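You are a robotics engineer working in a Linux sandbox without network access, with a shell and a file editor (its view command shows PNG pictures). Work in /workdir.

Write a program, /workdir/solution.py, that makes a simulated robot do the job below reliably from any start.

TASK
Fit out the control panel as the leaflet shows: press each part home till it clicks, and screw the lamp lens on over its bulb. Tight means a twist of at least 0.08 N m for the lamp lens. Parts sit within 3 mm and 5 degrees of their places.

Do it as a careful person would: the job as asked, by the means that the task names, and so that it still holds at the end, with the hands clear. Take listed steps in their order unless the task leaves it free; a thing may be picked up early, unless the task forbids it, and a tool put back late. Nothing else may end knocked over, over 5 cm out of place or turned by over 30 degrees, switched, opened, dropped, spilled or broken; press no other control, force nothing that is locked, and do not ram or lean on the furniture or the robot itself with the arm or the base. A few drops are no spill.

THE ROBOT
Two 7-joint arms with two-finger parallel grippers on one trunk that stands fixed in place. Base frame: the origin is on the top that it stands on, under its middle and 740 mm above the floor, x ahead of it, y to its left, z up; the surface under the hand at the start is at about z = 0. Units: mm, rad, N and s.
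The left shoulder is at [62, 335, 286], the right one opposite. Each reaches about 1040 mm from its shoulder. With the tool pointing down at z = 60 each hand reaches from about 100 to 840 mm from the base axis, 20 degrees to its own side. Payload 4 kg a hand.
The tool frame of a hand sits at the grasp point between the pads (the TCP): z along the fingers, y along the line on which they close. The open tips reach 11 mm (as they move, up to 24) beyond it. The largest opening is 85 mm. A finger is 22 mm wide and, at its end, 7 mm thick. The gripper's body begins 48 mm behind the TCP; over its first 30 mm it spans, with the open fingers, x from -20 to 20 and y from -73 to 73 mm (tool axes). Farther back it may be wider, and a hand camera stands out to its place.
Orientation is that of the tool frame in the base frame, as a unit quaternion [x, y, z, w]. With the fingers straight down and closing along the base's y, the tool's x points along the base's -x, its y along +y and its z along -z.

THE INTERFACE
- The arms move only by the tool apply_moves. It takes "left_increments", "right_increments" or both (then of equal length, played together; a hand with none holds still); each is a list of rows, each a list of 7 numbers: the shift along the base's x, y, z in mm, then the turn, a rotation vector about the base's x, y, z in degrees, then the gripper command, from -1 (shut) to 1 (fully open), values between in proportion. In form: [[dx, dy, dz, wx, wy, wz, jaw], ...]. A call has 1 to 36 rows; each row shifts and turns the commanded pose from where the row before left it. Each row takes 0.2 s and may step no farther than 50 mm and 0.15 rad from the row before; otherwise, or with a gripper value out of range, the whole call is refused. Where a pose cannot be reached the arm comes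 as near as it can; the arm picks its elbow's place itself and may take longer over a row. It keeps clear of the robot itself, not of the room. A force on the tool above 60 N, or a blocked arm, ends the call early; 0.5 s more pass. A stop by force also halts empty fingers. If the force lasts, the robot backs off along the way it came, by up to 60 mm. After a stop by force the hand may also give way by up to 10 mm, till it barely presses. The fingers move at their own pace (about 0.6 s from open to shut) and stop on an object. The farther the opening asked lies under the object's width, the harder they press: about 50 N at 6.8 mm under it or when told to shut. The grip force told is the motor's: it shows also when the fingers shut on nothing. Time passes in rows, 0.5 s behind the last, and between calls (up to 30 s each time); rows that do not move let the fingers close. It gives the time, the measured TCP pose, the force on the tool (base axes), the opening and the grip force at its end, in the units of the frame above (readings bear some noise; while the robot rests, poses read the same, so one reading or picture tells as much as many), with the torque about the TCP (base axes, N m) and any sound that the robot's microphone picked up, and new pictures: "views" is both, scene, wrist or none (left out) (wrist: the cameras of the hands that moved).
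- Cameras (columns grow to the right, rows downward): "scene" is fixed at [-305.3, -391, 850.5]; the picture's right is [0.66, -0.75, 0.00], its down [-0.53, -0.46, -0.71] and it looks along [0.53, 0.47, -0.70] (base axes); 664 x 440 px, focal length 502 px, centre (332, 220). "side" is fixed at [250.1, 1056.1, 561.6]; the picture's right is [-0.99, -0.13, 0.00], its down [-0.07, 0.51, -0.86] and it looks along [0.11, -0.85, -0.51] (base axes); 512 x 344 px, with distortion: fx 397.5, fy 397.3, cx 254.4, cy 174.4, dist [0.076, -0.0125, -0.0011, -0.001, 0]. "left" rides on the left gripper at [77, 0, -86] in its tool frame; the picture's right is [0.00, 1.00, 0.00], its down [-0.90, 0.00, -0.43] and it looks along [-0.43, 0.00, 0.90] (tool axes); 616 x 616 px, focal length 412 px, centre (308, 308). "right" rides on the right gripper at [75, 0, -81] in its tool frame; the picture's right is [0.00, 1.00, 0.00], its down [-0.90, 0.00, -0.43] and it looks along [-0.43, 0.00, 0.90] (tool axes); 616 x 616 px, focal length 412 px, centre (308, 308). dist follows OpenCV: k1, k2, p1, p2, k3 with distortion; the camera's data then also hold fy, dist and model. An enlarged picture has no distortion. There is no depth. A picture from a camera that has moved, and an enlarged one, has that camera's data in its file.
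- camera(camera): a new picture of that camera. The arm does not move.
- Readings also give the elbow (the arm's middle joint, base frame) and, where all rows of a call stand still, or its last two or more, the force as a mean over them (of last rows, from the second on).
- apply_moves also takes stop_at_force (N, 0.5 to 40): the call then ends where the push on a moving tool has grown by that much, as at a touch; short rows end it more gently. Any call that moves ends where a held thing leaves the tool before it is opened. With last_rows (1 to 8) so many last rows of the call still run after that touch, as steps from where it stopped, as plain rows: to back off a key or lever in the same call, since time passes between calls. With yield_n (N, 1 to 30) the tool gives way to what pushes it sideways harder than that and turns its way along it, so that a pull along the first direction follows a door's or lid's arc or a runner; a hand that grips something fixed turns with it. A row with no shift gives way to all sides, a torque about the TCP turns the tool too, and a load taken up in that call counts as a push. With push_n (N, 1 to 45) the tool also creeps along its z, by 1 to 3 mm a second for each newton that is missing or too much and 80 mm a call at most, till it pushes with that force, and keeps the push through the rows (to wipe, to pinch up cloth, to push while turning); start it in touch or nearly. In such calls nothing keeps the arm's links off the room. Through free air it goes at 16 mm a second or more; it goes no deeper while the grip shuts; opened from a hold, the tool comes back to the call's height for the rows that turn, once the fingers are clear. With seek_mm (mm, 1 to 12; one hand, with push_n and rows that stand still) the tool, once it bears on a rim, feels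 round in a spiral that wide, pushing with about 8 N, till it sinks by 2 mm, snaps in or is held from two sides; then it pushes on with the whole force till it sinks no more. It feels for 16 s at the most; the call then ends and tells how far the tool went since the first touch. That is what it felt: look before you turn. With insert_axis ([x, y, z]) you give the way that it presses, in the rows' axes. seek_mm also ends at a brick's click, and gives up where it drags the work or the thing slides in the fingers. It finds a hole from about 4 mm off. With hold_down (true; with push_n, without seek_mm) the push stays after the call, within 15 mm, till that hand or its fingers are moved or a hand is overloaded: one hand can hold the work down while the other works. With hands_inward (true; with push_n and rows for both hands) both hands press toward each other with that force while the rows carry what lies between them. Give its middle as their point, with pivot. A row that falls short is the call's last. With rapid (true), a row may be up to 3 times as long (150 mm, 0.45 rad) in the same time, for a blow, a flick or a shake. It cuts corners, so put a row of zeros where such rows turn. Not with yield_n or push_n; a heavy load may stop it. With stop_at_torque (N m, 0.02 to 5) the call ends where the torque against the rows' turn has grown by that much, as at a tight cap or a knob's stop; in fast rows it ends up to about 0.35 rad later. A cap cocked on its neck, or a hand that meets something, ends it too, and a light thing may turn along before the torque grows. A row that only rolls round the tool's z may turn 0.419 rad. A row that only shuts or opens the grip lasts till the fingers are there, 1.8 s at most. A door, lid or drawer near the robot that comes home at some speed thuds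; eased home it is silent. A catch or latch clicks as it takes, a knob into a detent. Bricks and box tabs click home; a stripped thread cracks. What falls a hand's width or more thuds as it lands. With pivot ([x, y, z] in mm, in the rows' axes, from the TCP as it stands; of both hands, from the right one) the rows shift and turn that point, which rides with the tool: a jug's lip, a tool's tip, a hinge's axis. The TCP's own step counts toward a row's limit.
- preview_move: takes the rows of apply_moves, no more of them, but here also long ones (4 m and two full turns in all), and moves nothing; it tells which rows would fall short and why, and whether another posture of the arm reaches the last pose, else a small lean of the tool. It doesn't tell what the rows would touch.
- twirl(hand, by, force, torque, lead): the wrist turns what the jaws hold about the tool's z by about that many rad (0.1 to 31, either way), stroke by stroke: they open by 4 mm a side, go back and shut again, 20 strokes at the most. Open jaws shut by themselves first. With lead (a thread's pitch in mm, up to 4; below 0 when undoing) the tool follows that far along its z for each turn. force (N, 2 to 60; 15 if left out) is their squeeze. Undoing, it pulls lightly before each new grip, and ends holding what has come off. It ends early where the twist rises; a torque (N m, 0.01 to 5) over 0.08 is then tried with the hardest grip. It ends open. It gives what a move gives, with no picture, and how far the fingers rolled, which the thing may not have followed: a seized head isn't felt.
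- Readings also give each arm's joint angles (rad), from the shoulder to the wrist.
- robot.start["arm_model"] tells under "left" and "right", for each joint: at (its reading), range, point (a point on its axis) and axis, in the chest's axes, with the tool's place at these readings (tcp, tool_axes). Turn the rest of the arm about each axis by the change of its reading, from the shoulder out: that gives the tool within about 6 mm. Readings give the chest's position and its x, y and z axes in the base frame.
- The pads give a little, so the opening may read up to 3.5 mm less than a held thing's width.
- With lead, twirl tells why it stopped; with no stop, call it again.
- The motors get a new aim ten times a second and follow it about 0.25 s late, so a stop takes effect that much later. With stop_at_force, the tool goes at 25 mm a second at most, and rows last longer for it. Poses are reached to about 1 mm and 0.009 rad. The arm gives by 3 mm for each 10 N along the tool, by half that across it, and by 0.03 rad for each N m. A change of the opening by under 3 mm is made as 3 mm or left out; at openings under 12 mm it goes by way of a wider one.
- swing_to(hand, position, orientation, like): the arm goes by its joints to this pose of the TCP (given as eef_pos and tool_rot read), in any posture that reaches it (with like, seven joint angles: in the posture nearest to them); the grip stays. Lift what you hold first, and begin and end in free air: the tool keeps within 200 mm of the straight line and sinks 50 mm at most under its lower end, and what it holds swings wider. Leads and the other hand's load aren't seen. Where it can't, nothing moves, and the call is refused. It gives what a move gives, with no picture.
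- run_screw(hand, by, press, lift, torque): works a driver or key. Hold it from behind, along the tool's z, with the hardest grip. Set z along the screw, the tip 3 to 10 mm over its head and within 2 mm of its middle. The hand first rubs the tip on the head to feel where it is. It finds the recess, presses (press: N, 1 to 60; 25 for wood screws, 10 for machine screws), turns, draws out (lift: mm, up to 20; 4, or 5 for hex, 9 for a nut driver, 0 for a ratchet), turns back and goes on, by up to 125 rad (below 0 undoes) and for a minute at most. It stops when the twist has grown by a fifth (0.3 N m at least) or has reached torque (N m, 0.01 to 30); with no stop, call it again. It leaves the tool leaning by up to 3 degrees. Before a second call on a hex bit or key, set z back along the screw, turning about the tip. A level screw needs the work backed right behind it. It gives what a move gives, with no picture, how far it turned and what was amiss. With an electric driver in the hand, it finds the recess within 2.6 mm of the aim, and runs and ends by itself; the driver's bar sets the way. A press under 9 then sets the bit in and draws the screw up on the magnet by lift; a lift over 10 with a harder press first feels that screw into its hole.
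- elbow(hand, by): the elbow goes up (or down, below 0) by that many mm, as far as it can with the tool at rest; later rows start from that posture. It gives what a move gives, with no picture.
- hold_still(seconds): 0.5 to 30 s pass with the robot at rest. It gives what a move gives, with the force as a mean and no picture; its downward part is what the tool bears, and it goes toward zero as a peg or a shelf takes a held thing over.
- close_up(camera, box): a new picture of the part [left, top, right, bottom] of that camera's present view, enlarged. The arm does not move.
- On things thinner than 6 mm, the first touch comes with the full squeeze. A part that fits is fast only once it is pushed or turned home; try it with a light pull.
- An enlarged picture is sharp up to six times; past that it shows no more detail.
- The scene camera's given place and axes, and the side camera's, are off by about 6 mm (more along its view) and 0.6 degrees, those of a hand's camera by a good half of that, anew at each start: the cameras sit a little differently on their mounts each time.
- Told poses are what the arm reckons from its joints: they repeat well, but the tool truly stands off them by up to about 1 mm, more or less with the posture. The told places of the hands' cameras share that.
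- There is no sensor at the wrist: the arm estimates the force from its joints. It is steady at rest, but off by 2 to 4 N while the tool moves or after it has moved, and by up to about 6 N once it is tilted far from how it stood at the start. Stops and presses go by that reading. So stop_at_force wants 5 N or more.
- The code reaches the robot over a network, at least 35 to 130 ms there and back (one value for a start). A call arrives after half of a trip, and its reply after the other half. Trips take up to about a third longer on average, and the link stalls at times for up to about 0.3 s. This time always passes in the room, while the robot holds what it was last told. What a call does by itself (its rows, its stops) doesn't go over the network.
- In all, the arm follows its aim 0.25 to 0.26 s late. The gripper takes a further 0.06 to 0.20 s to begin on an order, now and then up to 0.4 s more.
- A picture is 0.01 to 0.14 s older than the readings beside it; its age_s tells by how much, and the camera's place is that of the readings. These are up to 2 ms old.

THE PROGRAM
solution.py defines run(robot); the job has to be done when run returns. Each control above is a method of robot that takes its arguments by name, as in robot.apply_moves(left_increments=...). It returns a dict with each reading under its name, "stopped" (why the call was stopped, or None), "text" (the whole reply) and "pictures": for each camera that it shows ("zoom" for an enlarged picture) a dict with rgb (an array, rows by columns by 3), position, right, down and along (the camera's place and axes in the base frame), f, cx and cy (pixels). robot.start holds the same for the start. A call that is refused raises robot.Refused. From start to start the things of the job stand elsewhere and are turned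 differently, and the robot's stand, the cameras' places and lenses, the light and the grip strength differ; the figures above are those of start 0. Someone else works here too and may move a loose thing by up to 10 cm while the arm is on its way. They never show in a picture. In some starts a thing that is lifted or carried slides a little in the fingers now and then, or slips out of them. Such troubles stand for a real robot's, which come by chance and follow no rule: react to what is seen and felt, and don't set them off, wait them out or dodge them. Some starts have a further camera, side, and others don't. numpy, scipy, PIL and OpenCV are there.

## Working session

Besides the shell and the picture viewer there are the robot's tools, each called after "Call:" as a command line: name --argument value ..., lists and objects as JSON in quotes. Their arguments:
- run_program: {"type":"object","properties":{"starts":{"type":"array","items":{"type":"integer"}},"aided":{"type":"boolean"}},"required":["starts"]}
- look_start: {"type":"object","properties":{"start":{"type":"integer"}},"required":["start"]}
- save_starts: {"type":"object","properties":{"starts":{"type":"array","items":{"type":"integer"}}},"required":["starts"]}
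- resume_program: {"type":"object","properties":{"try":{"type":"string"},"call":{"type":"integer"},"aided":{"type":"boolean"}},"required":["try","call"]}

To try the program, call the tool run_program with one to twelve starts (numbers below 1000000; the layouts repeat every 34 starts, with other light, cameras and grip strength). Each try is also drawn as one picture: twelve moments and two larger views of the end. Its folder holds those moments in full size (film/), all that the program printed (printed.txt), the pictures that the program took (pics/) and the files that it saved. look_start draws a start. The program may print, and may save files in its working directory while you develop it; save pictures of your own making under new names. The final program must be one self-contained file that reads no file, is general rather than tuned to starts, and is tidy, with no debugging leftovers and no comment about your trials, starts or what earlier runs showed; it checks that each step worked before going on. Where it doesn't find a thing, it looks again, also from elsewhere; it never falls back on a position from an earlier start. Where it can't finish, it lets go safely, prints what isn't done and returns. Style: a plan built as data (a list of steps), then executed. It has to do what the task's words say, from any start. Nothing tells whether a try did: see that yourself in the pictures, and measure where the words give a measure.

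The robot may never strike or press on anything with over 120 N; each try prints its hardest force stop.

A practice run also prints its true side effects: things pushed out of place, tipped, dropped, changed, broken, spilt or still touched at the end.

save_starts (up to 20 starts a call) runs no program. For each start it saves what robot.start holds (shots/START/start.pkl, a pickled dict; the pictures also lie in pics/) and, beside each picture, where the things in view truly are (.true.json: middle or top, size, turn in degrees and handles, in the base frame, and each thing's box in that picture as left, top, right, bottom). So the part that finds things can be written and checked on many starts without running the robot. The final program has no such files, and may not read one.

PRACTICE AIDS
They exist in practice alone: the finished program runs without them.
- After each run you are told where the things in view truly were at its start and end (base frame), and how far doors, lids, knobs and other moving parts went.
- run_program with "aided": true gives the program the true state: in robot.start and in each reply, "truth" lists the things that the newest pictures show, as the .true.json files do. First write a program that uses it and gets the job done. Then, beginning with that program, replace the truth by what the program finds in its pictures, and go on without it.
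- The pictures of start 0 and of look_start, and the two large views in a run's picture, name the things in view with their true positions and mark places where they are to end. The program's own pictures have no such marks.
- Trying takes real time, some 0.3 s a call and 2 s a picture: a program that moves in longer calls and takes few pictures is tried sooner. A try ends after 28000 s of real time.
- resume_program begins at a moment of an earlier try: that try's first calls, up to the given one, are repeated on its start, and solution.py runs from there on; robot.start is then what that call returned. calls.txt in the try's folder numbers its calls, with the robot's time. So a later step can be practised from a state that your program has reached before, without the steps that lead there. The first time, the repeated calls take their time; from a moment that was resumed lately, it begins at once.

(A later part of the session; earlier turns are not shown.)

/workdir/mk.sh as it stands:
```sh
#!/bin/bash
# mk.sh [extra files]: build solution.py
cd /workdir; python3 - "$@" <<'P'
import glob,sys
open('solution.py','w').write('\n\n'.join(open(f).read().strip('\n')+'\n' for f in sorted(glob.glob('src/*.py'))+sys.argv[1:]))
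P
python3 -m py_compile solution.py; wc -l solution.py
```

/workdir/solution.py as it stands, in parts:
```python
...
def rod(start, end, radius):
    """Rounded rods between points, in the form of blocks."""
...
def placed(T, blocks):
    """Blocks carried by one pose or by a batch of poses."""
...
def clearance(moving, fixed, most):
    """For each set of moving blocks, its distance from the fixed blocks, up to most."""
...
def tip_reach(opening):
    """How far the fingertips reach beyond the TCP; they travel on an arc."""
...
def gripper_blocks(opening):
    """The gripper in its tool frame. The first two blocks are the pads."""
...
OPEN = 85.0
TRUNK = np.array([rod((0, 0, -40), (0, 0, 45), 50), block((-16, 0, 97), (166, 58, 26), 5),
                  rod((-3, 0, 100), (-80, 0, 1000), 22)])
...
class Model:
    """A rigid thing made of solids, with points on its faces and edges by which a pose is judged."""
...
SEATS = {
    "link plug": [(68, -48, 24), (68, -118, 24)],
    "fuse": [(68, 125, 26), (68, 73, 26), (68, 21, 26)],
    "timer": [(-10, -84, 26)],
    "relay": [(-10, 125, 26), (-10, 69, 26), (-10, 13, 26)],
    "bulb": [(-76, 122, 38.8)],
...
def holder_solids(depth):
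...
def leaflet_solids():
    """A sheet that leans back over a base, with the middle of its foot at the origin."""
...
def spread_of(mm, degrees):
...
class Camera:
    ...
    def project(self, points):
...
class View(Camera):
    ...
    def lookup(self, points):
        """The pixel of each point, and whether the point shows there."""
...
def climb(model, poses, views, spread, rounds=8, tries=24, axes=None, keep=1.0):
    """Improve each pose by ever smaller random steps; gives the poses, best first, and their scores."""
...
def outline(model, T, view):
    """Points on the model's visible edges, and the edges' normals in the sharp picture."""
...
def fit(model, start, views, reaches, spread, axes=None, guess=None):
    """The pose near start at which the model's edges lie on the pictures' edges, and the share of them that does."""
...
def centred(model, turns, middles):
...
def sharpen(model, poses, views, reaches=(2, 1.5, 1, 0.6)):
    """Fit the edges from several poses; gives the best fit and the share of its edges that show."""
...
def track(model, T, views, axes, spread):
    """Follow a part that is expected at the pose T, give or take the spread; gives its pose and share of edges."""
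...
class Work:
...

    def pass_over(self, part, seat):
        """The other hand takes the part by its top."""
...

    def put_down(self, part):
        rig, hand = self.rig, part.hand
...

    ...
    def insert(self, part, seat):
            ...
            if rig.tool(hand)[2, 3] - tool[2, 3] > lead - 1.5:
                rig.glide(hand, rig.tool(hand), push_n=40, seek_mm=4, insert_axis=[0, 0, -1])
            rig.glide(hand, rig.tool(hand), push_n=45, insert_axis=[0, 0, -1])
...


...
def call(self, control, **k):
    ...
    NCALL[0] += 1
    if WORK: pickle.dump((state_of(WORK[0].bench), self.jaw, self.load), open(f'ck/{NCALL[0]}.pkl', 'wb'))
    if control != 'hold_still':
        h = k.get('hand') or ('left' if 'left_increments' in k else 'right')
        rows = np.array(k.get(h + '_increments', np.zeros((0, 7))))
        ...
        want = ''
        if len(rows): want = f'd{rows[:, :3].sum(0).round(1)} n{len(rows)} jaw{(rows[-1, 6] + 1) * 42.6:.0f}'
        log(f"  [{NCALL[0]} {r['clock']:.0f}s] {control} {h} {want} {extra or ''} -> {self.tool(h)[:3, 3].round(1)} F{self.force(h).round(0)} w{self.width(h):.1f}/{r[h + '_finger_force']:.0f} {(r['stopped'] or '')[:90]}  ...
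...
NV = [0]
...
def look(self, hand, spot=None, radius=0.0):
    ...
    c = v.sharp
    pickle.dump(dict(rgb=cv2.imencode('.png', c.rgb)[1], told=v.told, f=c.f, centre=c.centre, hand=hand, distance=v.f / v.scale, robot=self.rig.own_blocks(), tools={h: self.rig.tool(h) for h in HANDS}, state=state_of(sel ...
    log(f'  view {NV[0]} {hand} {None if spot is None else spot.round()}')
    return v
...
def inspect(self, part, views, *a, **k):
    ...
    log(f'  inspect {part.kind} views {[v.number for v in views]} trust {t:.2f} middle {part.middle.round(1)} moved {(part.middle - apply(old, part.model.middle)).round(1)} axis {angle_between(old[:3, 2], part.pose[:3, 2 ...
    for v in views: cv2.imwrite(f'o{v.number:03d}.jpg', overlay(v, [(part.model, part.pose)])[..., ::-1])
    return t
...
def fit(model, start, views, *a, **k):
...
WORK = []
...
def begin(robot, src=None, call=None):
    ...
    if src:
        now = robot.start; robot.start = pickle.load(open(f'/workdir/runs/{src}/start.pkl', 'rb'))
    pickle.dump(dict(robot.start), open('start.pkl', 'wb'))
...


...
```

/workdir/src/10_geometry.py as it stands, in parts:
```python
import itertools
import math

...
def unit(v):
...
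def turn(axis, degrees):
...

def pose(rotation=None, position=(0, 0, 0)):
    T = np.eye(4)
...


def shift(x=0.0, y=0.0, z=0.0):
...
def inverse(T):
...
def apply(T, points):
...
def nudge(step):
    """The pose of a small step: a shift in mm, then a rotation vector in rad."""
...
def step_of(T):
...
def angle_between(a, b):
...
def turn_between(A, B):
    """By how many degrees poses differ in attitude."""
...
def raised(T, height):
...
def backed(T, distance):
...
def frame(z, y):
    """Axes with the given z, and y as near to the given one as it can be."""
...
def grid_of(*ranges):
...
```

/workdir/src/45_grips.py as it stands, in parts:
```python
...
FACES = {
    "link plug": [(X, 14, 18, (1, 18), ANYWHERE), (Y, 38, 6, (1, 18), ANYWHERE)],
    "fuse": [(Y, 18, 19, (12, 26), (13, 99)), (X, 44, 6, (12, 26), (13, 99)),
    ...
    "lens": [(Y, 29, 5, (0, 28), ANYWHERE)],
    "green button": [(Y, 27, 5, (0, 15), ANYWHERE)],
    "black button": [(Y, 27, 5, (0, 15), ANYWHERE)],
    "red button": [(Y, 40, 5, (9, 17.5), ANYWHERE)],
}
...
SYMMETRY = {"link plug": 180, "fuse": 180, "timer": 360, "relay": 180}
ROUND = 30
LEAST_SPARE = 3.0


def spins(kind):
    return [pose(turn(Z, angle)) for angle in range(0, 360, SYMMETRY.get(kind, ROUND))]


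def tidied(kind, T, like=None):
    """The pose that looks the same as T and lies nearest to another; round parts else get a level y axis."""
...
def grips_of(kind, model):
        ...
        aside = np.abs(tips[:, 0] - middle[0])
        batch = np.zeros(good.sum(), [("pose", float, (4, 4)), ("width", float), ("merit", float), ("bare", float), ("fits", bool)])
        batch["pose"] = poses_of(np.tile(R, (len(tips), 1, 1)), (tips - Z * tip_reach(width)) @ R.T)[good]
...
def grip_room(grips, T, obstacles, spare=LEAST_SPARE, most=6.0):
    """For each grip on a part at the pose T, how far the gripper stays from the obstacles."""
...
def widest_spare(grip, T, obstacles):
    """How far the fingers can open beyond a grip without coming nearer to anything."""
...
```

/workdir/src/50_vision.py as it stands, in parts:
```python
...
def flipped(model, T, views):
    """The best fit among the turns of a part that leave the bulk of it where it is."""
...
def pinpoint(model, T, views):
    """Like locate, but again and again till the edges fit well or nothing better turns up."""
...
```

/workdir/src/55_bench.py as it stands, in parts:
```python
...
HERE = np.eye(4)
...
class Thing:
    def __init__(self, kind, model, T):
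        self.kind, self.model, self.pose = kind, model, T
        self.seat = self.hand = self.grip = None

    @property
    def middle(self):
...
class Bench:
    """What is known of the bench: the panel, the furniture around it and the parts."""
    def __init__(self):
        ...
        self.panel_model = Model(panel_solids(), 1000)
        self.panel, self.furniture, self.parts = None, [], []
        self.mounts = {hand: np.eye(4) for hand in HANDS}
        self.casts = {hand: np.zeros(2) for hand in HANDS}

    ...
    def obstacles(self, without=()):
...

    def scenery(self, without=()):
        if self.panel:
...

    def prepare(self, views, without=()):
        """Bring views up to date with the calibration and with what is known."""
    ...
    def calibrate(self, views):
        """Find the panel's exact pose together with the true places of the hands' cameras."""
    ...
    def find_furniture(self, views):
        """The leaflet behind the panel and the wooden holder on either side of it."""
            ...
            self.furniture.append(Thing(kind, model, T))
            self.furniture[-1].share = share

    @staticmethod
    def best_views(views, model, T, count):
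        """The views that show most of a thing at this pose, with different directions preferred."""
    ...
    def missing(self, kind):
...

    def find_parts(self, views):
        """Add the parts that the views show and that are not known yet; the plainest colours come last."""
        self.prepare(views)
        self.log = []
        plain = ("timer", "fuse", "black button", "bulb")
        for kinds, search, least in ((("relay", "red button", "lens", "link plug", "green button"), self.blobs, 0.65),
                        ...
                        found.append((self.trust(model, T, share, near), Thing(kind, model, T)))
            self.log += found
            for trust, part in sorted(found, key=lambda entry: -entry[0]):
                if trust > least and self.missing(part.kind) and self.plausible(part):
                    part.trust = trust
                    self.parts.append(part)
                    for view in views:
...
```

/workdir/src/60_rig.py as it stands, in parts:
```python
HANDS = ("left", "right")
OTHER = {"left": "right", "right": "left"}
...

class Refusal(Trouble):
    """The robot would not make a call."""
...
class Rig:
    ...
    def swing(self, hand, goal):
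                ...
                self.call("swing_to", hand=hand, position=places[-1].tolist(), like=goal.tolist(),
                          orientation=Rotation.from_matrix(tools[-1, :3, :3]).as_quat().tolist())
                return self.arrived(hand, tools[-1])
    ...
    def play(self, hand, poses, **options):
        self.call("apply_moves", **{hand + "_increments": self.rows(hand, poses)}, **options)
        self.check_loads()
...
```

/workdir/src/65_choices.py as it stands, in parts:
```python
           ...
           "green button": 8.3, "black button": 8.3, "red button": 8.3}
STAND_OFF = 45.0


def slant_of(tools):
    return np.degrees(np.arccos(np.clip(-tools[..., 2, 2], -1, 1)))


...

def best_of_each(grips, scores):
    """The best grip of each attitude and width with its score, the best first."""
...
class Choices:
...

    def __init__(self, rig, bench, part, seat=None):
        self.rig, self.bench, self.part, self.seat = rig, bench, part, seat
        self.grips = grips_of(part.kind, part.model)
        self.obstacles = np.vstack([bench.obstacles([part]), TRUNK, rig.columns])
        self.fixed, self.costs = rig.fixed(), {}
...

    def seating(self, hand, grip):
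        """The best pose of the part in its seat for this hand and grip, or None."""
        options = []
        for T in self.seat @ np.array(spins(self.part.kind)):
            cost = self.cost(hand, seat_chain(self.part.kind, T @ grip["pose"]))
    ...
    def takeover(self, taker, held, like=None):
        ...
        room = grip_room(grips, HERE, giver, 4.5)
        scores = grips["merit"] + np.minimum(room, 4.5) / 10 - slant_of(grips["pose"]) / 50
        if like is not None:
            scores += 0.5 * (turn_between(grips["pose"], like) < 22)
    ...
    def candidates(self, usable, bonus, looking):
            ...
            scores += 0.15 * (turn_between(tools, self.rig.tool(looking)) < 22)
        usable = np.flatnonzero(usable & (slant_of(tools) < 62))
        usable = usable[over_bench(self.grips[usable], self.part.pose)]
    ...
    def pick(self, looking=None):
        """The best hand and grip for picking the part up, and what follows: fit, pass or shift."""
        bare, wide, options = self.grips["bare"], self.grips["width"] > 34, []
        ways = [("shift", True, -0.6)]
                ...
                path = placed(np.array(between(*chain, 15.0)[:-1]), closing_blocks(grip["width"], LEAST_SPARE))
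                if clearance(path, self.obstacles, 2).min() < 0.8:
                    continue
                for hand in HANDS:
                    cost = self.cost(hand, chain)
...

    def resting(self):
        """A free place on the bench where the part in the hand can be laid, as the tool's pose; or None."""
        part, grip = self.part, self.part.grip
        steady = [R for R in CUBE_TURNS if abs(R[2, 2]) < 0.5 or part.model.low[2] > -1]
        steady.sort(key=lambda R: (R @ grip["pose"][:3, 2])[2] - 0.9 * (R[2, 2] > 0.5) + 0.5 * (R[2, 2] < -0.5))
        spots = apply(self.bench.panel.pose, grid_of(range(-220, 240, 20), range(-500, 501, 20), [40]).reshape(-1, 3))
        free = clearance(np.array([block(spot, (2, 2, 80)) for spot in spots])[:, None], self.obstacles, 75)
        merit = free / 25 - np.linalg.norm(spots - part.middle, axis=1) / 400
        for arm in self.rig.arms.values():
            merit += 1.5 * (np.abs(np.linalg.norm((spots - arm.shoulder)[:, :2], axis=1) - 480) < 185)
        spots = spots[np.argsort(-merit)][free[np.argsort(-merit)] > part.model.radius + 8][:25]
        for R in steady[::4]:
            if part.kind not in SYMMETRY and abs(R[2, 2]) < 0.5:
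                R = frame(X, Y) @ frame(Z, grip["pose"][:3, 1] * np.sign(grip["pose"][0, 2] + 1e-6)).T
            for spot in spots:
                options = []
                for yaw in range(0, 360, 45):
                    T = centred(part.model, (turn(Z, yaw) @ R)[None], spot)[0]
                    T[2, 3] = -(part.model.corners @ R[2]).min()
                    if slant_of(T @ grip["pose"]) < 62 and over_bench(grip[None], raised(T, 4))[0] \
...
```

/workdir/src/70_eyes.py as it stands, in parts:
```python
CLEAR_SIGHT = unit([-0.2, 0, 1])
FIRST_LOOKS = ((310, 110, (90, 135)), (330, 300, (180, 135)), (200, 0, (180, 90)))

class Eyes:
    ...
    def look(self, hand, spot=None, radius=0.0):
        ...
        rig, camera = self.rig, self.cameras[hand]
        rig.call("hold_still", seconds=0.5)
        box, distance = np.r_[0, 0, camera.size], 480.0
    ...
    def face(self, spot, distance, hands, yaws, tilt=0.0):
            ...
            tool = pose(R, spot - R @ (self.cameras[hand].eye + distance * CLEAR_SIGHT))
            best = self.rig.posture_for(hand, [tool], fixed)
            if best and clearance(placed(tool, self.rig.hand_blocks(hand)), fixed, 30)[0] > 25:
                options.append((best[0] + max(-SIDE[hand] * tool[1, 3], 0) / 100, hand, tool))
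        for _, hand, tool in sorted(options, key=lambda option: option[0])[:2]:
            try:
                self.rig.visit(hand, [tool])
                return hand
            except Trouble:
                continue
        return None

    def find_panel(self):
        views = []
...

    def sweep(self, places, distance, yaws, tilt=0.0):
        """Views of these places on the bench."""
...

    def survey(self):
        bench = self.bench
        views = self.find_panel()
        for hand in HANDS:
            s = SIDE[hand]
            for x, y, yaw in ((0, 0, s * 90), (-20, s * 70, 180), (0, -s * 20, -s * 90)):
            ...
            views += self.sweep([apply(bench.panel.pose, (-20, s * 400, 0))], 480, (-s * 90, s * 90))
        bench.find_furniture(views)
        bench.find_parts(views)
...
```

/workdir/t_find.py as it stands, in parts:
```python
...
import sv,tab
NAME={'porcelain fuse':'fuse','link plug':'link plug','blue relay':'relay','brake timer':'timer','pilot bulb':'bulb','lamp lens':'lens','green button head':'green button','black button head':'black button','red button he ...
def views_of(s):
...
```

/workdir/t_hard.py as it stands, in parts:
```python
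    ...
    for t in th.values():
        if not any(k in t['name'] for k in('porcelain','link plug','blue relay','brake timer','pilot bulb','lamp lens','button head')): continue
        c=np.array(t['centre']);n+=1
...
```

```bash
cd /workdir && python3 - <<'P'
p='src/55_bench.py'; s=open(p).read()
s=s.replace('''        self.seat = self.hand = self.grip = None
''','''        self.seat = self.hand = self.grip = None
        self.failures = 0
''')
s=s.replace('''        self.panel, self.furniture, self.parts = None, [], []
''','''        self.panel, self.furniture, self.parts, self.leads, self.refuted = None, [], [], [], []
''')
s=s.replace('''    def scenery(self''','''    def loose(self, kind=None):
        return [part for part in self.parts if part.seat is None and kind in (None, part.kind)]

    def in_panel(self, part):
        return not part.hand and (np.abs(apply(inverse(self.panel.pose), part.middle)[:2]) < (118, 165)).all()

    def lose(self, part):
        """Forget a part, but not where to begin looking for it."""
        self.parts.remove(part)
        self.leads.append(part.middle * [1, 1, 0])

    def scenery(self''')
s=s.replace("            self.furniture[-1].share = share\n","")
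s=s.replace('''    def find_parts(self, views):''','''    def review(self, views):
        """Forget the loose parts that fresh views don't show where they were."""
        self.prepare(views, self.loose())
        for part in self.loose():
            near = [view for view in self.best_views(views, part.model, part.pose, 3) if view.lookup(part.middle + 10 * Z)[1]]
            if near and not part.hand:
                poses, _ = climb(part.model, [part.pose] * 3, near, spread_of(2, 4), 5, 16)
                if self.trust(part.model, *sharpen(part.model, poses[:1], near), near) < 0.45:
                    self.lose(part)

    def find_parts(self, views):''')
s=s.replace("        self.log = []\n","").replace("            self.log += found\n","").replace("                    part.trust = trust\n","")
s=s.replace('''                if trust > least and self.missing''','''                doubt = any(kind == part.kind and np.linalg.norm(place - part.middle) < 20 for kind, place in self.refuted)
                if trust > least + 0.4 * doubt and self.missing''')
open(p,'w').write(s)

p='src/65_choices.py'; s=open(p).read()
s=s.replace('''STAND_OFF = 45.0
''','''STAND_OFF = 45.0
PEEP = 58.0
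STEEPEST = 62.0
STANDS_UPRIGHT = ("relay", "timer", "lens", "green button", "black button", "red button")
STANDS_ON_TOP = ("link plug", "fuse", "relay", "timer", "green button", "black button")
''')
s=s.replace('''def best_of_each(''','''def layings(part, grip):
    """The poses, at the origin, in which a part can be laid down from a grip; the best first."""
    closing, options = grip["pose"][:3, 1], []
    side, rolls = np.cross(Z, closing), part.kind not in SYMMETRY
    for up, stands, merit in ((Z, part.kind in STANDS_UPRIGHT, 1.5), (Z * -1, part.kind in STANDS_ON_TOP, -1.5),
                              (side, True, -rolls), (-side, True, -rolls)):
        R = frame(up, closing).T
        T = pose(R, Z * -(part.model.corners @ R[2]).min())
        if stands and slant_of(T @ grip["pose"]) < STEEPEST and over_bench(grip[None], raised(T, 3))[0]:
            options.append((merit - slant_of(T @ grip["pose"]) / 45, T))
    return [T for _, T in sorted(options, key=lambda option: -option[0])]


def best_of_each(''')
s=s.replace('''    def __init__(self, rig, bench, part, seat=None):''','''    def __init__(self, rig, bench, part, seat=None, without=()):''').replace("bench.obstacles([part]), TRUNK","bench.obstacles([part, *without]), TRUNK")
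s=s.replace("(slant_of(tools) < 62))","(slant_of(tools) < STEEPEST))")
s=s.replace('self.grips["width"] > 34, []','self.grips["width"] > 26, []')
s=s.replace('''        scores = grips["merit"] + np.minimum(room, 4.5) / 10 - slant_of(grips["pose"]) / 50
''','''        scores = (grips["merit"] + np.minimum(room, 4.5) / 10 - slant_of(grips["pose"]) / 50
                  - 3 * np.maximum(-0.5 - grips["pose"][:, :3, 2] @ held["pose"][:3, 2], 0))
''')
s=s.replace('''                if clearance(path, self.obstacles, 2).min() < 0.8:
                    continue
''','''                peep = placed(chain[0], gripper_blocks(min(max(PEEP, grip["width"] + 16), OPEN)))
                if (clearance(path, self.obstacles, 2).min() < 0.8 or clearance(peep, self.obstacles, 4)[0] < 3
                        or way == "shift" and not layings(self.part, grip)):
                    continue
''')
a=s.index('    def resting(self)')
s=s[:a]+'''    def resting(self):
        """A free place on the bench where the part in the hand can be laid, as the tool's pose; or None."""
        part, grip = self.part, self.part.grip
        spots = apply(self.bench.panel.pose, grid_of(range(-220, 240, 20), range(-500, 501, 20), [0]).reshape(-1, 3))
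        free = clearance(rod(spots, spots + 80 * Z, 1)[:, None], self.obstacles, 75)
        merit = free / 25 - np.linalg.norm(spots - part.middle, axis=1) / 400
        for arm in self.rig.arms.values():
            merit += 1.5 * (np.abs(np.linalg.norm((spots - arm.shoulder)[:, :2], axis=1) - 480) < 185)
        order = np.argsort(-merit)
        for T, spot in itertools.product(layings(part, grip), spots[order][free[order] > part.model.radius + 8][:25]):
            options = []
            for yaw in range(0, 360, 45):
                laid = pose(turn(Z, yaw), spot) @ shift(*-apply(T, part.model.middle)[:2]) @ T
                if grip_room(grip[None], laid, self.obstacles, 8, 12)[0] > 10:
                    options.append((self.cost(part.hand, pick_chain(laid @ grip["pose"])), laid @ grip["pose"]))
            if options and np.isfinite(min(cost for cost, _ in options)):
                return min(options, key=lambda option: option[0])[1]
        return None
'''
open(p,'w').write(s)

p='src/70_eyes.py'; s=open(p).read()
s=s.replace('''FIRST_LOOKS = ''','''AHEAD, ACROSS = (180, 150, 210), (90, -90, 60, -60)
FIRST_LOOKS = ''')
s=s.replace('''            best = self.rig.posture_for(hand, [tool], fixed)
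            if best and clearance(placed(tool, self.rig.hand_blocks(hand)), fixed, 30)[0] > 25:
''','''            best = self.rig.posture_for(hand, [tool], fixed)
            if best and clearance(placed(tool, self.rig.hand_blocks(hand)), fixed, 30)[0] > 25 and self.in_sight(spot, tool, hand):
''')
s=s.replace('''    def find_panel(self):''','''    def in_sight(self, spot, tool, hand):
        """Whether neither the leaflet nor the robot's stand would hide the spot."""
        eye = apply(tool, self.cameras[hand].eye)
        tall = np.vstack([TRUNK, self.rig.columns] + [thing.blocks for thing in self.bench.furniture[:1]])
        return clearance(rod(eye, spot + 45 * unit(eye - spot), 1)[None], tall, 1)[0] > 0

    def find_panel(self):''')
s=s.replace('''                self.rig.visit(hand, [tool])
                return hand
''','''                self.rig.visit(hand, [tool])
                self.rig.set_jaw(hand, OPEN)
                other = self.rig.body(OTHER[hand], self.rig.joints(OTHER[hand]))
                if clearance(other, rod(spot, tool[:3, 3], 1)[None], 100)[0] < 0.25 * distance:
                    self.rig.park(OTHER[hand])
                return hand
''')
a=s.index('    def sweep(self')
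s=s[:a]+'''    def sweep(self, stations):
        """Views of places on the bench, each given with the camera's distance, the hand's yaws and its tilt."""
        views = []
        for place, distance, yaws, tilt in stations:
            if hand := self.face(place, distance, HANDS, yaws, tilt):
                views.append(self.look(hand))
        return views

    def stations(self, places, distance, yaws, tilt=0.0):
        """Stations for a sweep over places that are given from the panel's middle."""
        return [(apply(self.bench.panel.pose, (x, y, 0)), distance, yaws, tilt) for x, y in places]

    def overview(self):
        stations = []
        for s in (1, -1):
            stations += self.stations([(150, s * 110), (-190, s * 150), (-190, s * 440), (110, s * 420)], 480, AHEAD)
            stations += self.stations([(-20, s * 400)], 480, ACROSS[:2])
        return stations

    def survey(self):
        """Find the panel, calibrate the cameras on it, and find the furniture and the parts."""
        bench = self.bench
        views = self.find_panel()
        for hand in HANDS:
            s = SIDE[hand]
            for x, y, yaw in ((0, 0, s * 90), (-20, s * 70, 180), (0, -s * 20, -s * 90)):
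                if self.face(apply(bench.panel.pose, (x, y, 20)), 300, [hand], (yaw, yaw - 25, yaw + 25)):
                    views.append(self.look(hand))
        bench.calibrate(views)
        views += self.sweep(self.overview())
        bench.find_furniture(views)
        bench.find_parts(views)

    def tours(self):
        """Sweeps for a search: around the leads, in the panel, over the whole bench, and from ever other sides."""
        leads, self.bench.leads = self.bench.leads[-2:], []
        yield [(lead, 330, yaws, 0) for lead in leads for yaws in (AHEAD + (0,), ACROSS, (135, -135, 45, -45))]
        yield [station for yaws in (AHEAD, (90, 60), (-90, -60)) for station in self.stations([(0, 80), (0, -80)], 250, yaws)]
        yield self.overview() + self.stations([(0, 0)], 400, AHEAD)
        rows = [[(x, y) for y in range(-540, 541, 216)] for x in (190, -30, -230)]
        for yaws, tilt in ((AHEAD, 0), (ACROSS, 15), ((135, -135, 0), 25)):
            yield self.stations(rows[0] + rows[1][::-1] + rows[2], 330, yaws, tilt)

    def search(self, kinds):
        """Look till no part of these kinds is missing, or there is nowhere left to look."""
        for stations in self.tours():
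            if not any(map(self.bench.missing, kinds)):
                break
            if views := self.sweep(stations):
                self.bench.review(views)
                self.bench.find_parts(views)

    def study(self, part, seen):
        """A close view of a part from above, from a side that the views so far lack; or None."""
        ways = [np.degrees(np.arctan2(*(view.eye - part.middle)[1::-1])) + 180 for view in seen]
        yaws = sorted(range(0, 360, 45), key=lambda yaw: sum(math.cos(math.radians(yaw - way)) for way in ways))
        for distance, choice in itertools.product((230, 320), (yaws[:3], yaws)):
            if hand := self.face(part.middle, distance, HANDS, choice):
                return self.look(hand, part.middle, part.model.radius + 30)
        return None
'''
open(p,'w').write(s)
P
cat > src/80_work.py <<'P'
PUSHES = (20, 32, 45)
LENS_PITCH, LENS_TURNS, LENS_TORQUE = 1.5, 3, 0.14


class Work:
    """Picks parts up, passes them from hand to hand and fits them."""

    def __init__(self, robot):
        self.bench = Bench()
        self.rig = Rig(robot, self.bench.room)
        self.eyes = Eyes(self.rig, self.bench)

    def choices(self, part, seat=None, without=()):
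        return Choices(self.rig, self.bench, part, seat, without)

    def note_grip(self, part):
        part.grip["pose"] = inverse(part.pose) @ self.rig.tool(part.hand)

    def grasp(self, part, hand, grip, outer):
        """Come in from the outer pose to a grip on the part, and close the fingers on it."""
        rig, tool = self.rig, part.pose @ grip["pose"]
        rig.mind_exit(hand, outer, tool)
        if rig.feel(hand, tool, 9) > 3:
            rig.barred.append((hand, tool))
            raise Trouble(f"the {hand} hand met something on its way to the {part.kind}")
        if not -4.5 < rig.set_jaw(hand, 0) - grip["width"] < 2.5:
            rig.barred.append((hand, tool))
            raise Trouble(f"the {hand} hand closed to {rig.width(hand):.0f} mm, not on the {part.kind} as planned")
        rig.loads.pop(part.hand, None)
        part.hand, part.grip, rig.loads[hand] = hand, grip.copy(), part
        part.grip["pose"] = grip["pose"] @ nudge(step_of(inverse(tool) @ rig.tool(hand)) * [1, 0, 1, 0, 1, 0])

    def release(self, part):
        hand, part.hand = part.hand, None
        del self.rig.loads[hand]
        self.rig.set_jaw(hand, part.grip["width"] + 10)
        return hand

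    def inspect(self, part, views):
        """Measure a part that lies about; where the views leave doubt, look from other sides too."""
        bench = self.bench
        while True:
            bench.prepare(views[-3:], [part])
            T, share = pinpoint(part.model, part.pose, views[-3:])
            trust = bench.trust(part.model, T, share, views[-3:])
            if trust > 0.9 and share > 0.6 or trust < 0.35 or len(views) > 2 or not (view := self.eyes.study(part, views)):
                break
            views.append(view)
        if trust < 0.6:
            bench.refuted.append((part.kind, part.middle))
            bench.lose(part)
            raise Trouble(f"the {part.kind} isn't where it was")
        if part.model.upright and T[2, 2] > 0.985:
            T = centred(part.model, HERE[None, :3, :3], apply(T, part.model.middle))[0]
        part.pose = tidied(part.kind, T)

    def inspect_held(self, part, views):
        """Measure where a part sits between the fingers."""
        axes, model = self.rig.tool(part.hand)[:3, :3], part.model
        for view in views:
            view.open_light = False
        self.bench.prepare(views, [part])
        T, share = track(model, part.pose, views, axes, spread_of((1.5, 0.7, 1.5), (1.5, 2.5, 1.5)))
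        if part.kind == "timer":
            T, share = flipped(model, T, views)
        if share < 0.6:
            slid = [track(model, part.pose, views, axes, spread_of((mm, 0.7, mm), (1.5, 2 * mm, 1.5))) for mm in (4, 8)]
            T, share = max([(T, share + 0.08)] + slid, key=lambda found: found[1])
        if self.bench.trust(model, T, share, views) < 0.45:
            raise Trouble(f"the {part.kind} can't be made out in the hand")
        part.pose = tidied(part.kind, T, part.pose)
        self.note_grip(part)

    def pick_up(self, part, seat=None):
        """Look at a part from close by and take it."""
        rig, views, hand = self.rig, [], None
        for _ in range(5):
            choices = self.choices(part, seat)
            choice = choices.pick(hand)
            if choice:
                looked, (hand, grip, _) = hand, choice
                chain = pick_chain(part.pose @ grip["pose"])
                if hand == looked and alike(chain[0], rig.tool(hand), 40, 25):
                    rig.visit(hand, chain)
                    rig.set_jaw(hand, grip["width"] + 2 * widest_spare(grip, part.pose, choices.obstacles))
                    self.grasp(part, hand, grip, chain[0])
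                    return rig.withdraw(hand)
                rig.set_jaw(hand, max(PEEP, grip["width"] + 16))
                rig.visit(hand, chain)
                view = self.eyes.look(hand, part.middle, part.model.radius + 30)
            elif len(views) > 1 or not (view := self.eyes.study(part, views)):
                break
            views.append(view)
            self.inspect(part, views)
        raise Cramped(f"the fingers find no room at the {part.kind}")

    def pass_over(self, part, seat):
        """The other hand takes the part by its top; gives whether there was a way."""
        rig, giver, taker, like = self.rig, part.hand, OTHER[part.hand], None
        for _ in range(4):
            choices = self.choices(part, seat)
            if not (taking := choices.takeover(taker, part.grip, like)):
                break
            grip, width = taking[1], part.grip["width"]
            if like is not None and turn_between(grip["pose"], like) < 25:
                outer = backed(part.pose @ grip["pose"], STAND_OFF)
                rig.set_jaw(taker, grip["width"] + 9)
                rig.glide(taker, outer)
                self.grasp(part, taker, grip, outer)
                del rig.exits[taker]
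                rig.mind_exit(giver, backed(rig.tool(giver), 70), rig.tool(giver))
                rig.set_jaw(giver, width + 9)
                rig.withdraw(giver)
                return True
            if (meeting := choices.meeting(giver, grip)) is None:
                break
            rig.visit(giver, [meeting, backed(meeting, 70)])
            rig.set_jaw(taker, max(PEEP, grip["width"] + 30))
            rig.visit(taker, [backed(part.pose @ grip["pose"], STAND_OFF + 15), part.pose @ grip["pose"]], meeting=True)
            self.inspect_held(part, [self.eyes.look(hand, part.middle, part.model.radius + 15) for hand in (giver, taker)])
            like = inverse(part.pose) @ rig.tool(taker)
        return False

    def put_down(self, part):
        """Lay the part on a free spot of the bench."""
        rig, hand = self.rig, part.hand
        tool = self.choices(part).resting()
        if tool is None:
            raise Trouble(f"there is no room to lay the {part.kind} down")
        chain = pick_chain(tool)
        rig.visit(hand, chain)
        rig.mind_exit(hand, *chain)
        rig.feel(hand, backed(tool, 10), 8)
        if rig.feel(hand, raised(tool, -1.5), 6, 2) > 9:
            rig.barred.append((hand, tool))
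            raise Trouble(f"something lies where the {part.kind} was to go")
        rig.withdraw(self.release(part))

    def aim(self, part, home):
        """Measure the part in the hand and its seat in one view; gives the part's pose when it is home."""
        bench = self.bench
        view = self.eyes.look(part.hand, (part.middle + home[:3, 3]) / 2, 62)
        self.inspect_held(part, [view])
        bench.prepare([view])
        panel, _ = fit(bench.panel_model, bench.panel.pose, [view], (2.5, 1.5, 1, 0.6), spread_of(1.0, 0.2), home)
        return tidied(part.kind, panel @ inverse(bench.panel.pose) @ home, part.pose)

    def offer(self, part, seat):
        """Carry the part to its seat and lower it till it bears; gives its pose at home, or None if the grip won't do."""
        rig, hand, lead = self.rig, part.hand, LEAD_IN[part.kind]
        for attempt in range(4):
            home = self.choices(part, seat).seating(hand, part.grip) if part.grip["fits"] else None
            if home is None:
                return None
            chain = seat_chain(part.kind, home @ part.grip["pose"])
            rig.visit(hand, chain)
            rig.mind_exit(hand, *chain)
            rig.glide(hand, raised(chain[1], lead + 12))
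            home = self.aim(part, home)
            tool = home @ part.grip["pose"]
            if alike(tool, chain[1], 5, 5):
                rig.glide(hand, raised(tool, lead + 4))
                rig.feel(hand, raised(tool, -3), 10, 2)
                if attempt and rig.tool(hand)[2, 3] - tool[2, 3] > lead - 1.5:
                    rig.play(hand, [rig.tool(hand)], push_n=15, seek_mm=3, insert_axis=[0, 0, -1])
                if rig.tool(hand)[2, 3] - tool[2, 3] < (8 if part.kind == "lens" else lead - 1.5):
                    return home
            rig.withdraw(hand)
        self.bench.leads.append(seat[:3, 3])
        raise Trouble(f"the {part.kind} won't go into its seat")

    def push(self, hand, clicks):
        """Push down ever harder; gives whether there has been a click since that count."""
        rig = self.rig
        for force in PUSHES:
            if rig.clicks == clicks:
                rig.play(hand, [rig.tool(hand)] * 8, push_n=force, insert_axis=[0, 0, -1])
        return rig.clicks > clicks

    def tamp(self, part, clicks):
        """Press on the top of a part with the tips of shut fingers."""
        rig = self.rig
        for slant, hand in itertools.product((0, 15, 30), HANDS):
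            grip = np.zeros((), GRIP)
            grip["pose"] = backed(pose(turn(Y, slant) @ DOWN, Z * part.model.high[2]), tip_reach(0))
            if (home := self.choices(part, part.pose).seating(hand, grip, ROUND)) is not None:
                chain = seat_chain(part.kind, home @ grip["pose"])
                rig.visit(hand, chain)
                rig.set_jaw(hand, 0)
                rig.mind_exit(hand, *chain)
                rig.glide(hand, raised(chain[1], LEAD_IN[part.kind] + 8))
                rig.feel(hand, raised(chain[1], -3), 10, 2)
                if not self.push(hand, clicks):
                    rig.play(hand, between(rig.tool(hand), raised(rig.tool(hand), -16), 2))
                rig.withdraw(hand)
                return hand
        raise Trouble(f"no hand can press on the {part.kind}")

    def sits(self, part, hand):
        """Look whether the part is in its seat; gives by how much it stands proud."""
        bench, home = self.bench, part.pose
        self.rig.set_jaw(hand, max(PEEP, self.rig.width(hand)))
        view = self.eyes.look(hand, part.middle, 62)
        bench.prepare([view])
        panel, _ = fit(bench.panel_model, bench.panel.pose, [view], (2.5, 1.5, 1, 0.6), spread_of(1.0, 0.2), home)
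        home = panel @ inverse(bench.panel.pose) @ home
        bench.prepare([view], [part])
        T, share = track(part.model, home, [view], home[:3, :3], spread_of((0.4, 0.4, 3), 1))
        miss = step_of(inverse(home) @ tidied(part.kind, T, home))
        if bench.trust(part.model, T, share, [view]) < 0.4 or np.linalg.norm(miss[:2]) > 3 or np.linalg.norm(miss[3:]) > 0.09:
            raise Trouble(f"the {part.kind} doesn't sit in its seat")
        return miss[2]

    def press_home(self, part, home, clicks):
        """Press an offered part till it clicks: in the grip first, then with the fingertips."""
        rig, hand = self.rig, part.hand
        clicked = self.push(hand, clicks)
        self.release(part)
        part.pose = home
        rig.withdraw(hand)
        proud = self.sits(part, hand)
        if not clicked:
            proud = self.sits(part, self.tamp(part, clicks))
        if rig.clicks == clicks and proud > 1:
            raise Trouble(f"the {part.kind} won't click home")

    def screw_home(self, part, home, _):
        """Turn an offered lens down its thread till it is tight."""
        rig, hand, tool = self.rig, part.hand, self.rig.tool(part.hand)
        upright = pose(frame(-Z, tool[:3, 1]), np.r_[home[:2, 3], tool[2, 3]])
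        if alike(tool, upright, 2, 3):
            del rig.loads[hand]
            part.hand = None
        else:
            self.release(part)
            rig.glide(hand, upright)
        part.pose, rolled = home, 0.0
        while rolled < 2.2 * LENS_TURNS * math.tau:
            twirl = rig.twirl(hand, 12, torque=LENS_TORQUE, lead=LENS_PITCH)
            rolled += max(twirl["fingers rolled"], 1)
            if twirl["stopped"]:
                break
        tight = "twist" in (twirl["stopped"] or "")
        if tight and rolled < 0.5 * LENS_TURNS * math.tau:
            rig.twirl(hand, -rolled - 3, lead=-LENS_PITCH)
            tight = False
        rig.set_jaw(hand, part.grip["width"] + 12)
        rig.withdraw(hand)
        if not tight or self.sits(part, hand) > 2.5:
            raise Trouble("the lens didn't come tight on its thread")

    def free(self, part, seat=None):
        """Pick a part up; where a loose neighbour leaves the fingers no room, lay that aside first."""
        try:
            return self.pick_up(part, seat)
        except Cramped:
            for other in self.bench.loose():
                near = other is not part and np.linalg.norm(other.middle - part.middle) < 110
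                if near and self.choices(part, seat, [other]).pick() and self.choices(other).pick():
                    self.pick_up(other)
                    self.put_down(other)
                    return self.pick_up(part, seat)
            raise

    def next_part(self, kind):
        """The loose part of a kind that is best fitted next."""
        bench = self.bench
        if bench.leads or not bench.loose(kind):
            self.eyes.search([kind] if bench.missing(kind) else SEATS)
        if not bench.loose(kind):
            bench.refuted.clear()
            raise Trouble(f"no {kind} is to be seen")
        return min(bench.loose(kind), key=lambda part: (not part.hand, part.failures, not bench.in_panel(part)))

    def fit_part(self, kind, number, fasten):
        """Bring a part of this kind to one of its seats and fasten it there."""
        bench = self.bench
        for part in list(self.rig.loads.values()):
            if part.kind != kind:
                self.put_down(part)
        part, seat = self.next_part(kind), bench.seat(kind, number)
        for other in bench.loose():
            if other is not part and not part.hand and bench.in_panel(other) and other.failures < 2:
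                other.failures += 1
                self.free(other)
                self.put_down(other)
                other.failures = 0
        part.failures += 1
        for _ in range(6):
            if not part.hand:
                self.free(part, seat)
            clicks = self.rig.clicks
            if (home := self.offer(part, seat)) is not None:
                fasten(self, part, home, clicks)
                part.seat = number
                return
            if not self.pass_over(part, seat):
                self.put_down(part)
        raise Trouble(f"no grip brings the {kind} to its seat")

    def recover(self):
        """After a mishap: let things come to rest, see what the hands still hold, and get them into free air."""
        rig = self.rig
        rig.call("hold_still", seconds=2)
        for hand in HANDS:
            if hand in rig.loads and not rig.holds(hand):
                self.bench.lose(rig.loads.pop(hand))
            if hand not in rig.loads and 3 < rig.width(hand) > rig.jaw[hand] + 2:
                rig.set_jaw(hand, rig.width(hand) + 8)
        for hand in HANDS:
            rig.withdraw(hand)

    def retire(self):
        """Lay down whatever is still held, and take both hands away."""
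        for part in list(self.rig.loads.values()):
            self.put_down(part)
        for hand in HANDS:
            self.rig.park(hand)
P
cat > src/90_job.py <<'P'
ATTEMPTS = 8
Step = collections.namedtuple("Step", "name action arguments")


def plan():
    """The job as a list of steps, in the leaflet's order."""
    steps = [Step("survey the bench", Work.survey, ())]
    for kind, seats in SEATS.items():
        verb, fasten = ("screw on", Work.screw_home) if kind == "lens" else ("press in", Work.press_home)
        steps += [Step(f"{verb} {kind} {number + 1} of {len(seats)}", Work.fit_part, (kind, number, fasten))
                  for number in range(len(seats))]
    return steps + [Step("take the hands clear", Work.retire, ())]


def carry_out(work, step):
    """Try a step till it works; gives None then, and otherwise the last reason why it didn't."""
    reason = None
    work.rig.barred.clear()
    for _ in range(ATTEMPTS):
        try:
            if reason:
                work.recover()
            step.action(work, *step.arguments)
            return None
        except Trouble as trouble:
            reason = str(trouble)
            print(f"{step.name}: {reason}")
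    with contextlib.suppress(Trouble):
        work.recover()
    return reason


def run(robot):
    work, steps = Work(robot), plan()
    undone = [f"{step.name} ({reason})" for step in steps if (reason := carry_out(work, step))]
    print("Not done: " + "; ".join(undone) if undone else "The panel is fitted out.")
P
python3 - <<'P'
import re
p='/workdir/src/10_geometry.py'; s=open(p).read()
s=s.replace("import itertools\n","import collections\nimport contextlib\nimport itertools\n");open(p,'w').write(s)
p='/workdir/src/80_work.py'; s=open(p).read()
s=s.replace('''    def choices(self, part''','''    def survey(self):
        self.eyes.survey()
        self.eyes.search(SEATS)

    def choices(self, part''');open(p,'w').write(s)
p='/workdir/src/60_rig.py'; s=open(p).read()
s=s.replace('''class Refusal(Trouble):''','''class Cramped(Trouble):
    """The fingers have no room to take a part."""


class Refusal(Trouble):''')
s+='''
    def twirl(self, hand, by, **options):
        reading = self.call("twirl", hand=hand, by=by, force=15, **options)
        self.jaw[hand] = self.width(hand)
        return reading
'''
open(p,'w').write(s)
p='/workdir/src/45_grips.py'; s=open(p).read()
s=s.replace('''[("pose", float, (4, 4)), ("width", float), ("merit", float), ("bare", float), ("fits", bool)])''','GRIP)')
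s=s.replace('''LEAST_SPARE = 3.0
''','''LEAST_SPARE = 3.0
GRIP = [("pose", float, (4, 4)), ("width", float), ("merit", float), ("bare", float), ("fits", bool)]
''')
s=s.replace('''def spins(kind):
    return [pose(turn(Z, angle)) for angle in range(0, 360, SYMMETRY.get(kind, ROUND))]''','''def spins(kind, step=None):
    return [pose(turn(Z, angle)) for angle in range(0, 360, step or SYMMETRY.get(kind, ROUND))]''')
open(p,'w').write(s)
p='/workdir/src/65_choices.py'; s=open(p).read()
s=s.replace("def seating(self, hand, grip):","def seating(self, hand, grip, step=None):").replace("np.array(spins(self.part.kind)):","np.array(spins(self.part.kind, step)):")
open(p,'w').write(s)
P
cat > tail.py <<'P'


# ---- dev tail ----
import pickle, time, traceback, os, functools
np.set_printoptions(legacy="1.25", precision=2, suppress=True, linewidth=220)
LOGF = open('log.txt', 'w', buffering=1)
def log(*a): print(*a, file=LOGF)
_print = print
def print(*a): _print(*a); log('!!!', *a)
_call = Rig.call
NCALL = [0]; TRUTH = {}; NV = [0]; WORK = []
NAME={'porcelain fuse':'fuse','link plug':'link plug','blue relay':'relay','brake timer':'timer','pilot bulb':'bulb','lamp lens':'lens','green button head':'green button','black button head':'black button','red button head':'red button'}
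def call(self, control, **k):
    try: r = _call(self, control, **k)
    except Trouble as e:
        log('  REFUSED', control, k.get('hand'), np.array(k.get('like', 0)), str(e)[-80:]); raise
    NCALL[0] += 1
    if control != 'hold_still' or r.get('heard'):
        h = k.get('hand') or ('left' if 'left_increments' in k else 'right')
        rows = np.array(k.get(h + '_increments', np.zeros((0, 7))))
        extra = {a: b for a, b in k.items() if 'increments' not in a and a not in ('hand', 'like', 'position', 'orientation', 'insert_axis')}
        want = ''
        if len(rows): want = f'd{rows[:, :3].sum(0).round(1)} n{len(rows)} jaw{(rows[-1, 6] + 1) * 42.6:.0f}'
        log(f"  [{NCALL[0]} {r['clock']:.0f}s] {control[:5]} {h} {want} {extra or ''} -> {self.tool(h)[:3, 3].round(1)} F{self.force(h).round(0)} w{self.width(h):.1f}/{r[h + '_finger_force']:.0f} {(r['stopped'] or '')[:110].replace('the force on the tool changed by as much as was asked', 'TOUCH')} {[(a, r[a]) for a in r if a not in self.robot.start and a != 'truth' and 'allow a turn' not in a and 'mean force' not in a and 'stopped' not in a] or ''}")
    checkpoint(self)
    return r
def checkpoint(rig):
    if WORK: pickle.dump((state_of(WORK[0].bench), rig.jaw, rig.exits, rig.barred), open(f'ck/{NCALL[0]}.pkl', 'wb'))
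Rig.call = call
_look = Eyes.look
def look(self, hand, spot=None, radius=0.0):
    cu = self.rig.robot.close_up
    class Spy:
        def __getattr__(s, n): return getattr(rob, n)
        def close_up(s, **k): r = cu(**k); TRUTH['now'] = r.get('truth') or []; return r
    rob = self.rig.robot; self.rig.robot = Spy()
    try: v = _look(self, hand, spot, radius)
    finally: self.rig.robot = rob
    NCALL[0] += 1; NV[0] += 1; v.number = NV[0]; v.truth = TRUTH['now']
    c = v.sharp
    pickle.dump(dict(rgb=cv2.imencode('.png', c.rgb)[1], told=v.told, f=c.f, centre=c.centre, hand=hand, distance=v.f / v.scale, robot=self.rig.own_blocks(), tools={h: self.rig.tool(h) for h in HANDS}, state=state_of(self.bench), spot=spot, truth=v.truth, call=NCALL[0]), open(f'v{NV[0]:03d}.pkl', 'wb'))
    log(f'  view {NV[0]} {hand} {None if spot is None else spot.round()}')
    return v
Eyes.look = look
def truth_of(part):
    c = apply(part.pose, (part.model.low + part.model.high) / 2)
    o = [t for t in TRUTH.get('now', []) if NAME.get(t['name']) == part.kind]
    if not o: return ''
    t = min(o, key=lambda t: np.linalg.norm(c - t['centre']))
    return f"TRUTH off {(c - t['centre']).round(1)} tilt {angle_between(part.pose[:3, 2], Z):.0f}/{t['tilt']}"
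def state_of(b):
    return dict(panel=b.panel and b.panel.pose, mounts=b.mounts, casts=b.casts, furniture=[(f.kind, f.pose) for f in b.furniture], parts=[(p.kind, p.pose, p.seat, p.hand, p.grip) for p in b.parts], leads=b.leads)
def overlay(view, items):
    im = view.sharp.rgb.copy()
    for model, T in items:
        p, _ = outline(model, T, view); uv = view.sharp.project(apply(T, p))[0]
        for q in uv: cv2.circle(im, (int(q[0] * 8), int(q[1] * 8)), 7, (255, 0, 255), -1, cv2.LINE_AA, 3)
    return im
LAST = {}
_trust = Bench.trust
def trust(model, T, share, views):
    t = _trust(model, T, share, views); LAST.update(trust=t, share=share, T=T, views=views, model=model); LAST.setdefault('all', []).append((t, share, model, T)); return t
Bench.trust = staticmethod(trust)
def wrap(name, cls=None):
    cls = cls or Work; f = getattr(cls, name)
    @functools.wraps(f)
    def g(self, part, *a, **k):
        old = part.pose; LAST.pop('trust', None); r = 'RAISED'
        if name in ('pick_up', 'pass_over', 'put_down', 'tamp'): log(f' > {name} {part.kind} {part.middle.round()} {part.hand}')
        try: r = f(self, part, *a, **k); return r
        finally:
            if name in ('inspect', 'inspect_held', 'sits') and 'trust' in LAST:
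                vs = LAST['views']; T = LAST['T']
                log(f"  {name} {part.kind} v{[v.number for v in vs]} trust {LAST['trust']:.2f} share {LAST['share']:.2f} moved {(apply(T, part.model.middle) - apply(old, part.model.middle)).round(1)} turned {turn_between(old, tidied(part.kind, T, old)):.1f} {truth_of(part)} {'' if r is None else r if isinstance(r, str) else round(r, 1)}")
                for v in vs: cv2.imwrite(f'o{v.number:03d}.jpg', overlay(v, [(part.model, T)])[..., ::-1])
            if name == 'grasp': log(f"  grasp {part.kind} {a[0]} w{a[1]['width']:.0f} merit {a[1]['merit']:.2f} fits {a[1]['fits']} slant {slant_of(self.rig.tool(a[0])):.0f} {r}")
            if name == 'aim' and not isinstance(r, str): log(f"  aim {part.kind} shift {(r[:3, 3] - a[0][:3, 3]).round(1)} tool {(r @ part.grip['pose'])[:3, 3].round(1)} slant {slant_of(part.grip['pose']):.0f}")
    setattr(cls, name, g)
for _n in ('inspect', 'inspect_held', 'sits', 'pick_up', 'pass_over', 'put_down', 'tamp', 'grasp', 'aim'): wrap(_n)
_fp = Bench.find_parts
def find_parts(self, views):
    old = list(self.parts); LAST['all'] = []; t0 = time.process_time(); _fp(self, views)
    tr = lambda p: max([e[0] for e in LAST['all'] if e[3] is p.pose] or [0])
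    log(f'  find_parts v{views[0].number}-{views[-1].number} {time.process_time() - t0:.0f}s', '; '.join(f'{p.kind} {p.middle.round()} {tr(p):.2f}' for p in self.parts if p not in old), 'MISSING', [k for k in SEATS if self.missing(k)])
Bench.find_parts = find_parts
_lose = Bench.lose
def lose(self, part): log('  LOSE', part.kind, part.middle.round()); _lose(self, part)
Bench.lose = lose
_carry = carry_out
def carry_out(work, step):
    log(f'===== {step.name} cpu {time.process_time():.0f} call {NCALL[0]}')
    try: return _carry(work, step)
    except Exception: log(traceback.format_exc()); raise
os.makedirs('ck', exist_ok=True)
RESUME = None
_init = Work.__init__
def init(w, robot):
    if RESUME:
        src, call = RESUME; now = robot.start; robot.start = pickle.load(open(f'/workdir/runs/{src}/start.pkl', 'rb'))
    pickle.dump(dict(robot.start), open('start.pkl', 'wb'))
    _init(w, robot); b = w.bench; WORK.append(w)
    if RESUME:
        c = call
        while not os.path.exists(f'/workdir/runs/{src}/ck/{c}.pkl'): c -= 1
        st, w.rig.jaw, w.rig.exits, w.rig.barred = pickle.load(open(f'/workdir/runs/{src}/ck/{c}.pkl', 'rb')); w.rig.reading = now; NCALL[0] = call
        b.panel = Thing('panel', b.panel_model, st['panel']); b.mounts = st['mounts']; b.casts = st['casts']; b.leads = st['leads']
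        b.furniture = [Thing(k, Model(so, 500), t) for (k, t), so in zip(st['furniture'], (leaflet_solids(), holder_solids(140), holder_solids(124)))]
        for k, T, seat, hand, grip in st['parts']:
            p = Thing(k, b.models[k], T); p.seat, p.hand, p.grip = seat, hand, grip; b.parts.append(p)
            if hand: w.rig.loads[hand] = p
Work.__init__ = init
_plan = plan
def plan():
    steps = _plan()
    if RESUME:
        b = WORK[0].bench; done = {(p.kind, p.seat) for p in b.parts}
        steps = [s for s in steps[1:] if s.arguments[:2] not in done]
    return steps
P
./mk.sh tail.py; python3 -m pyflakes solution.py 2>/dev/null | head
```

```text
2340 solution.py
```

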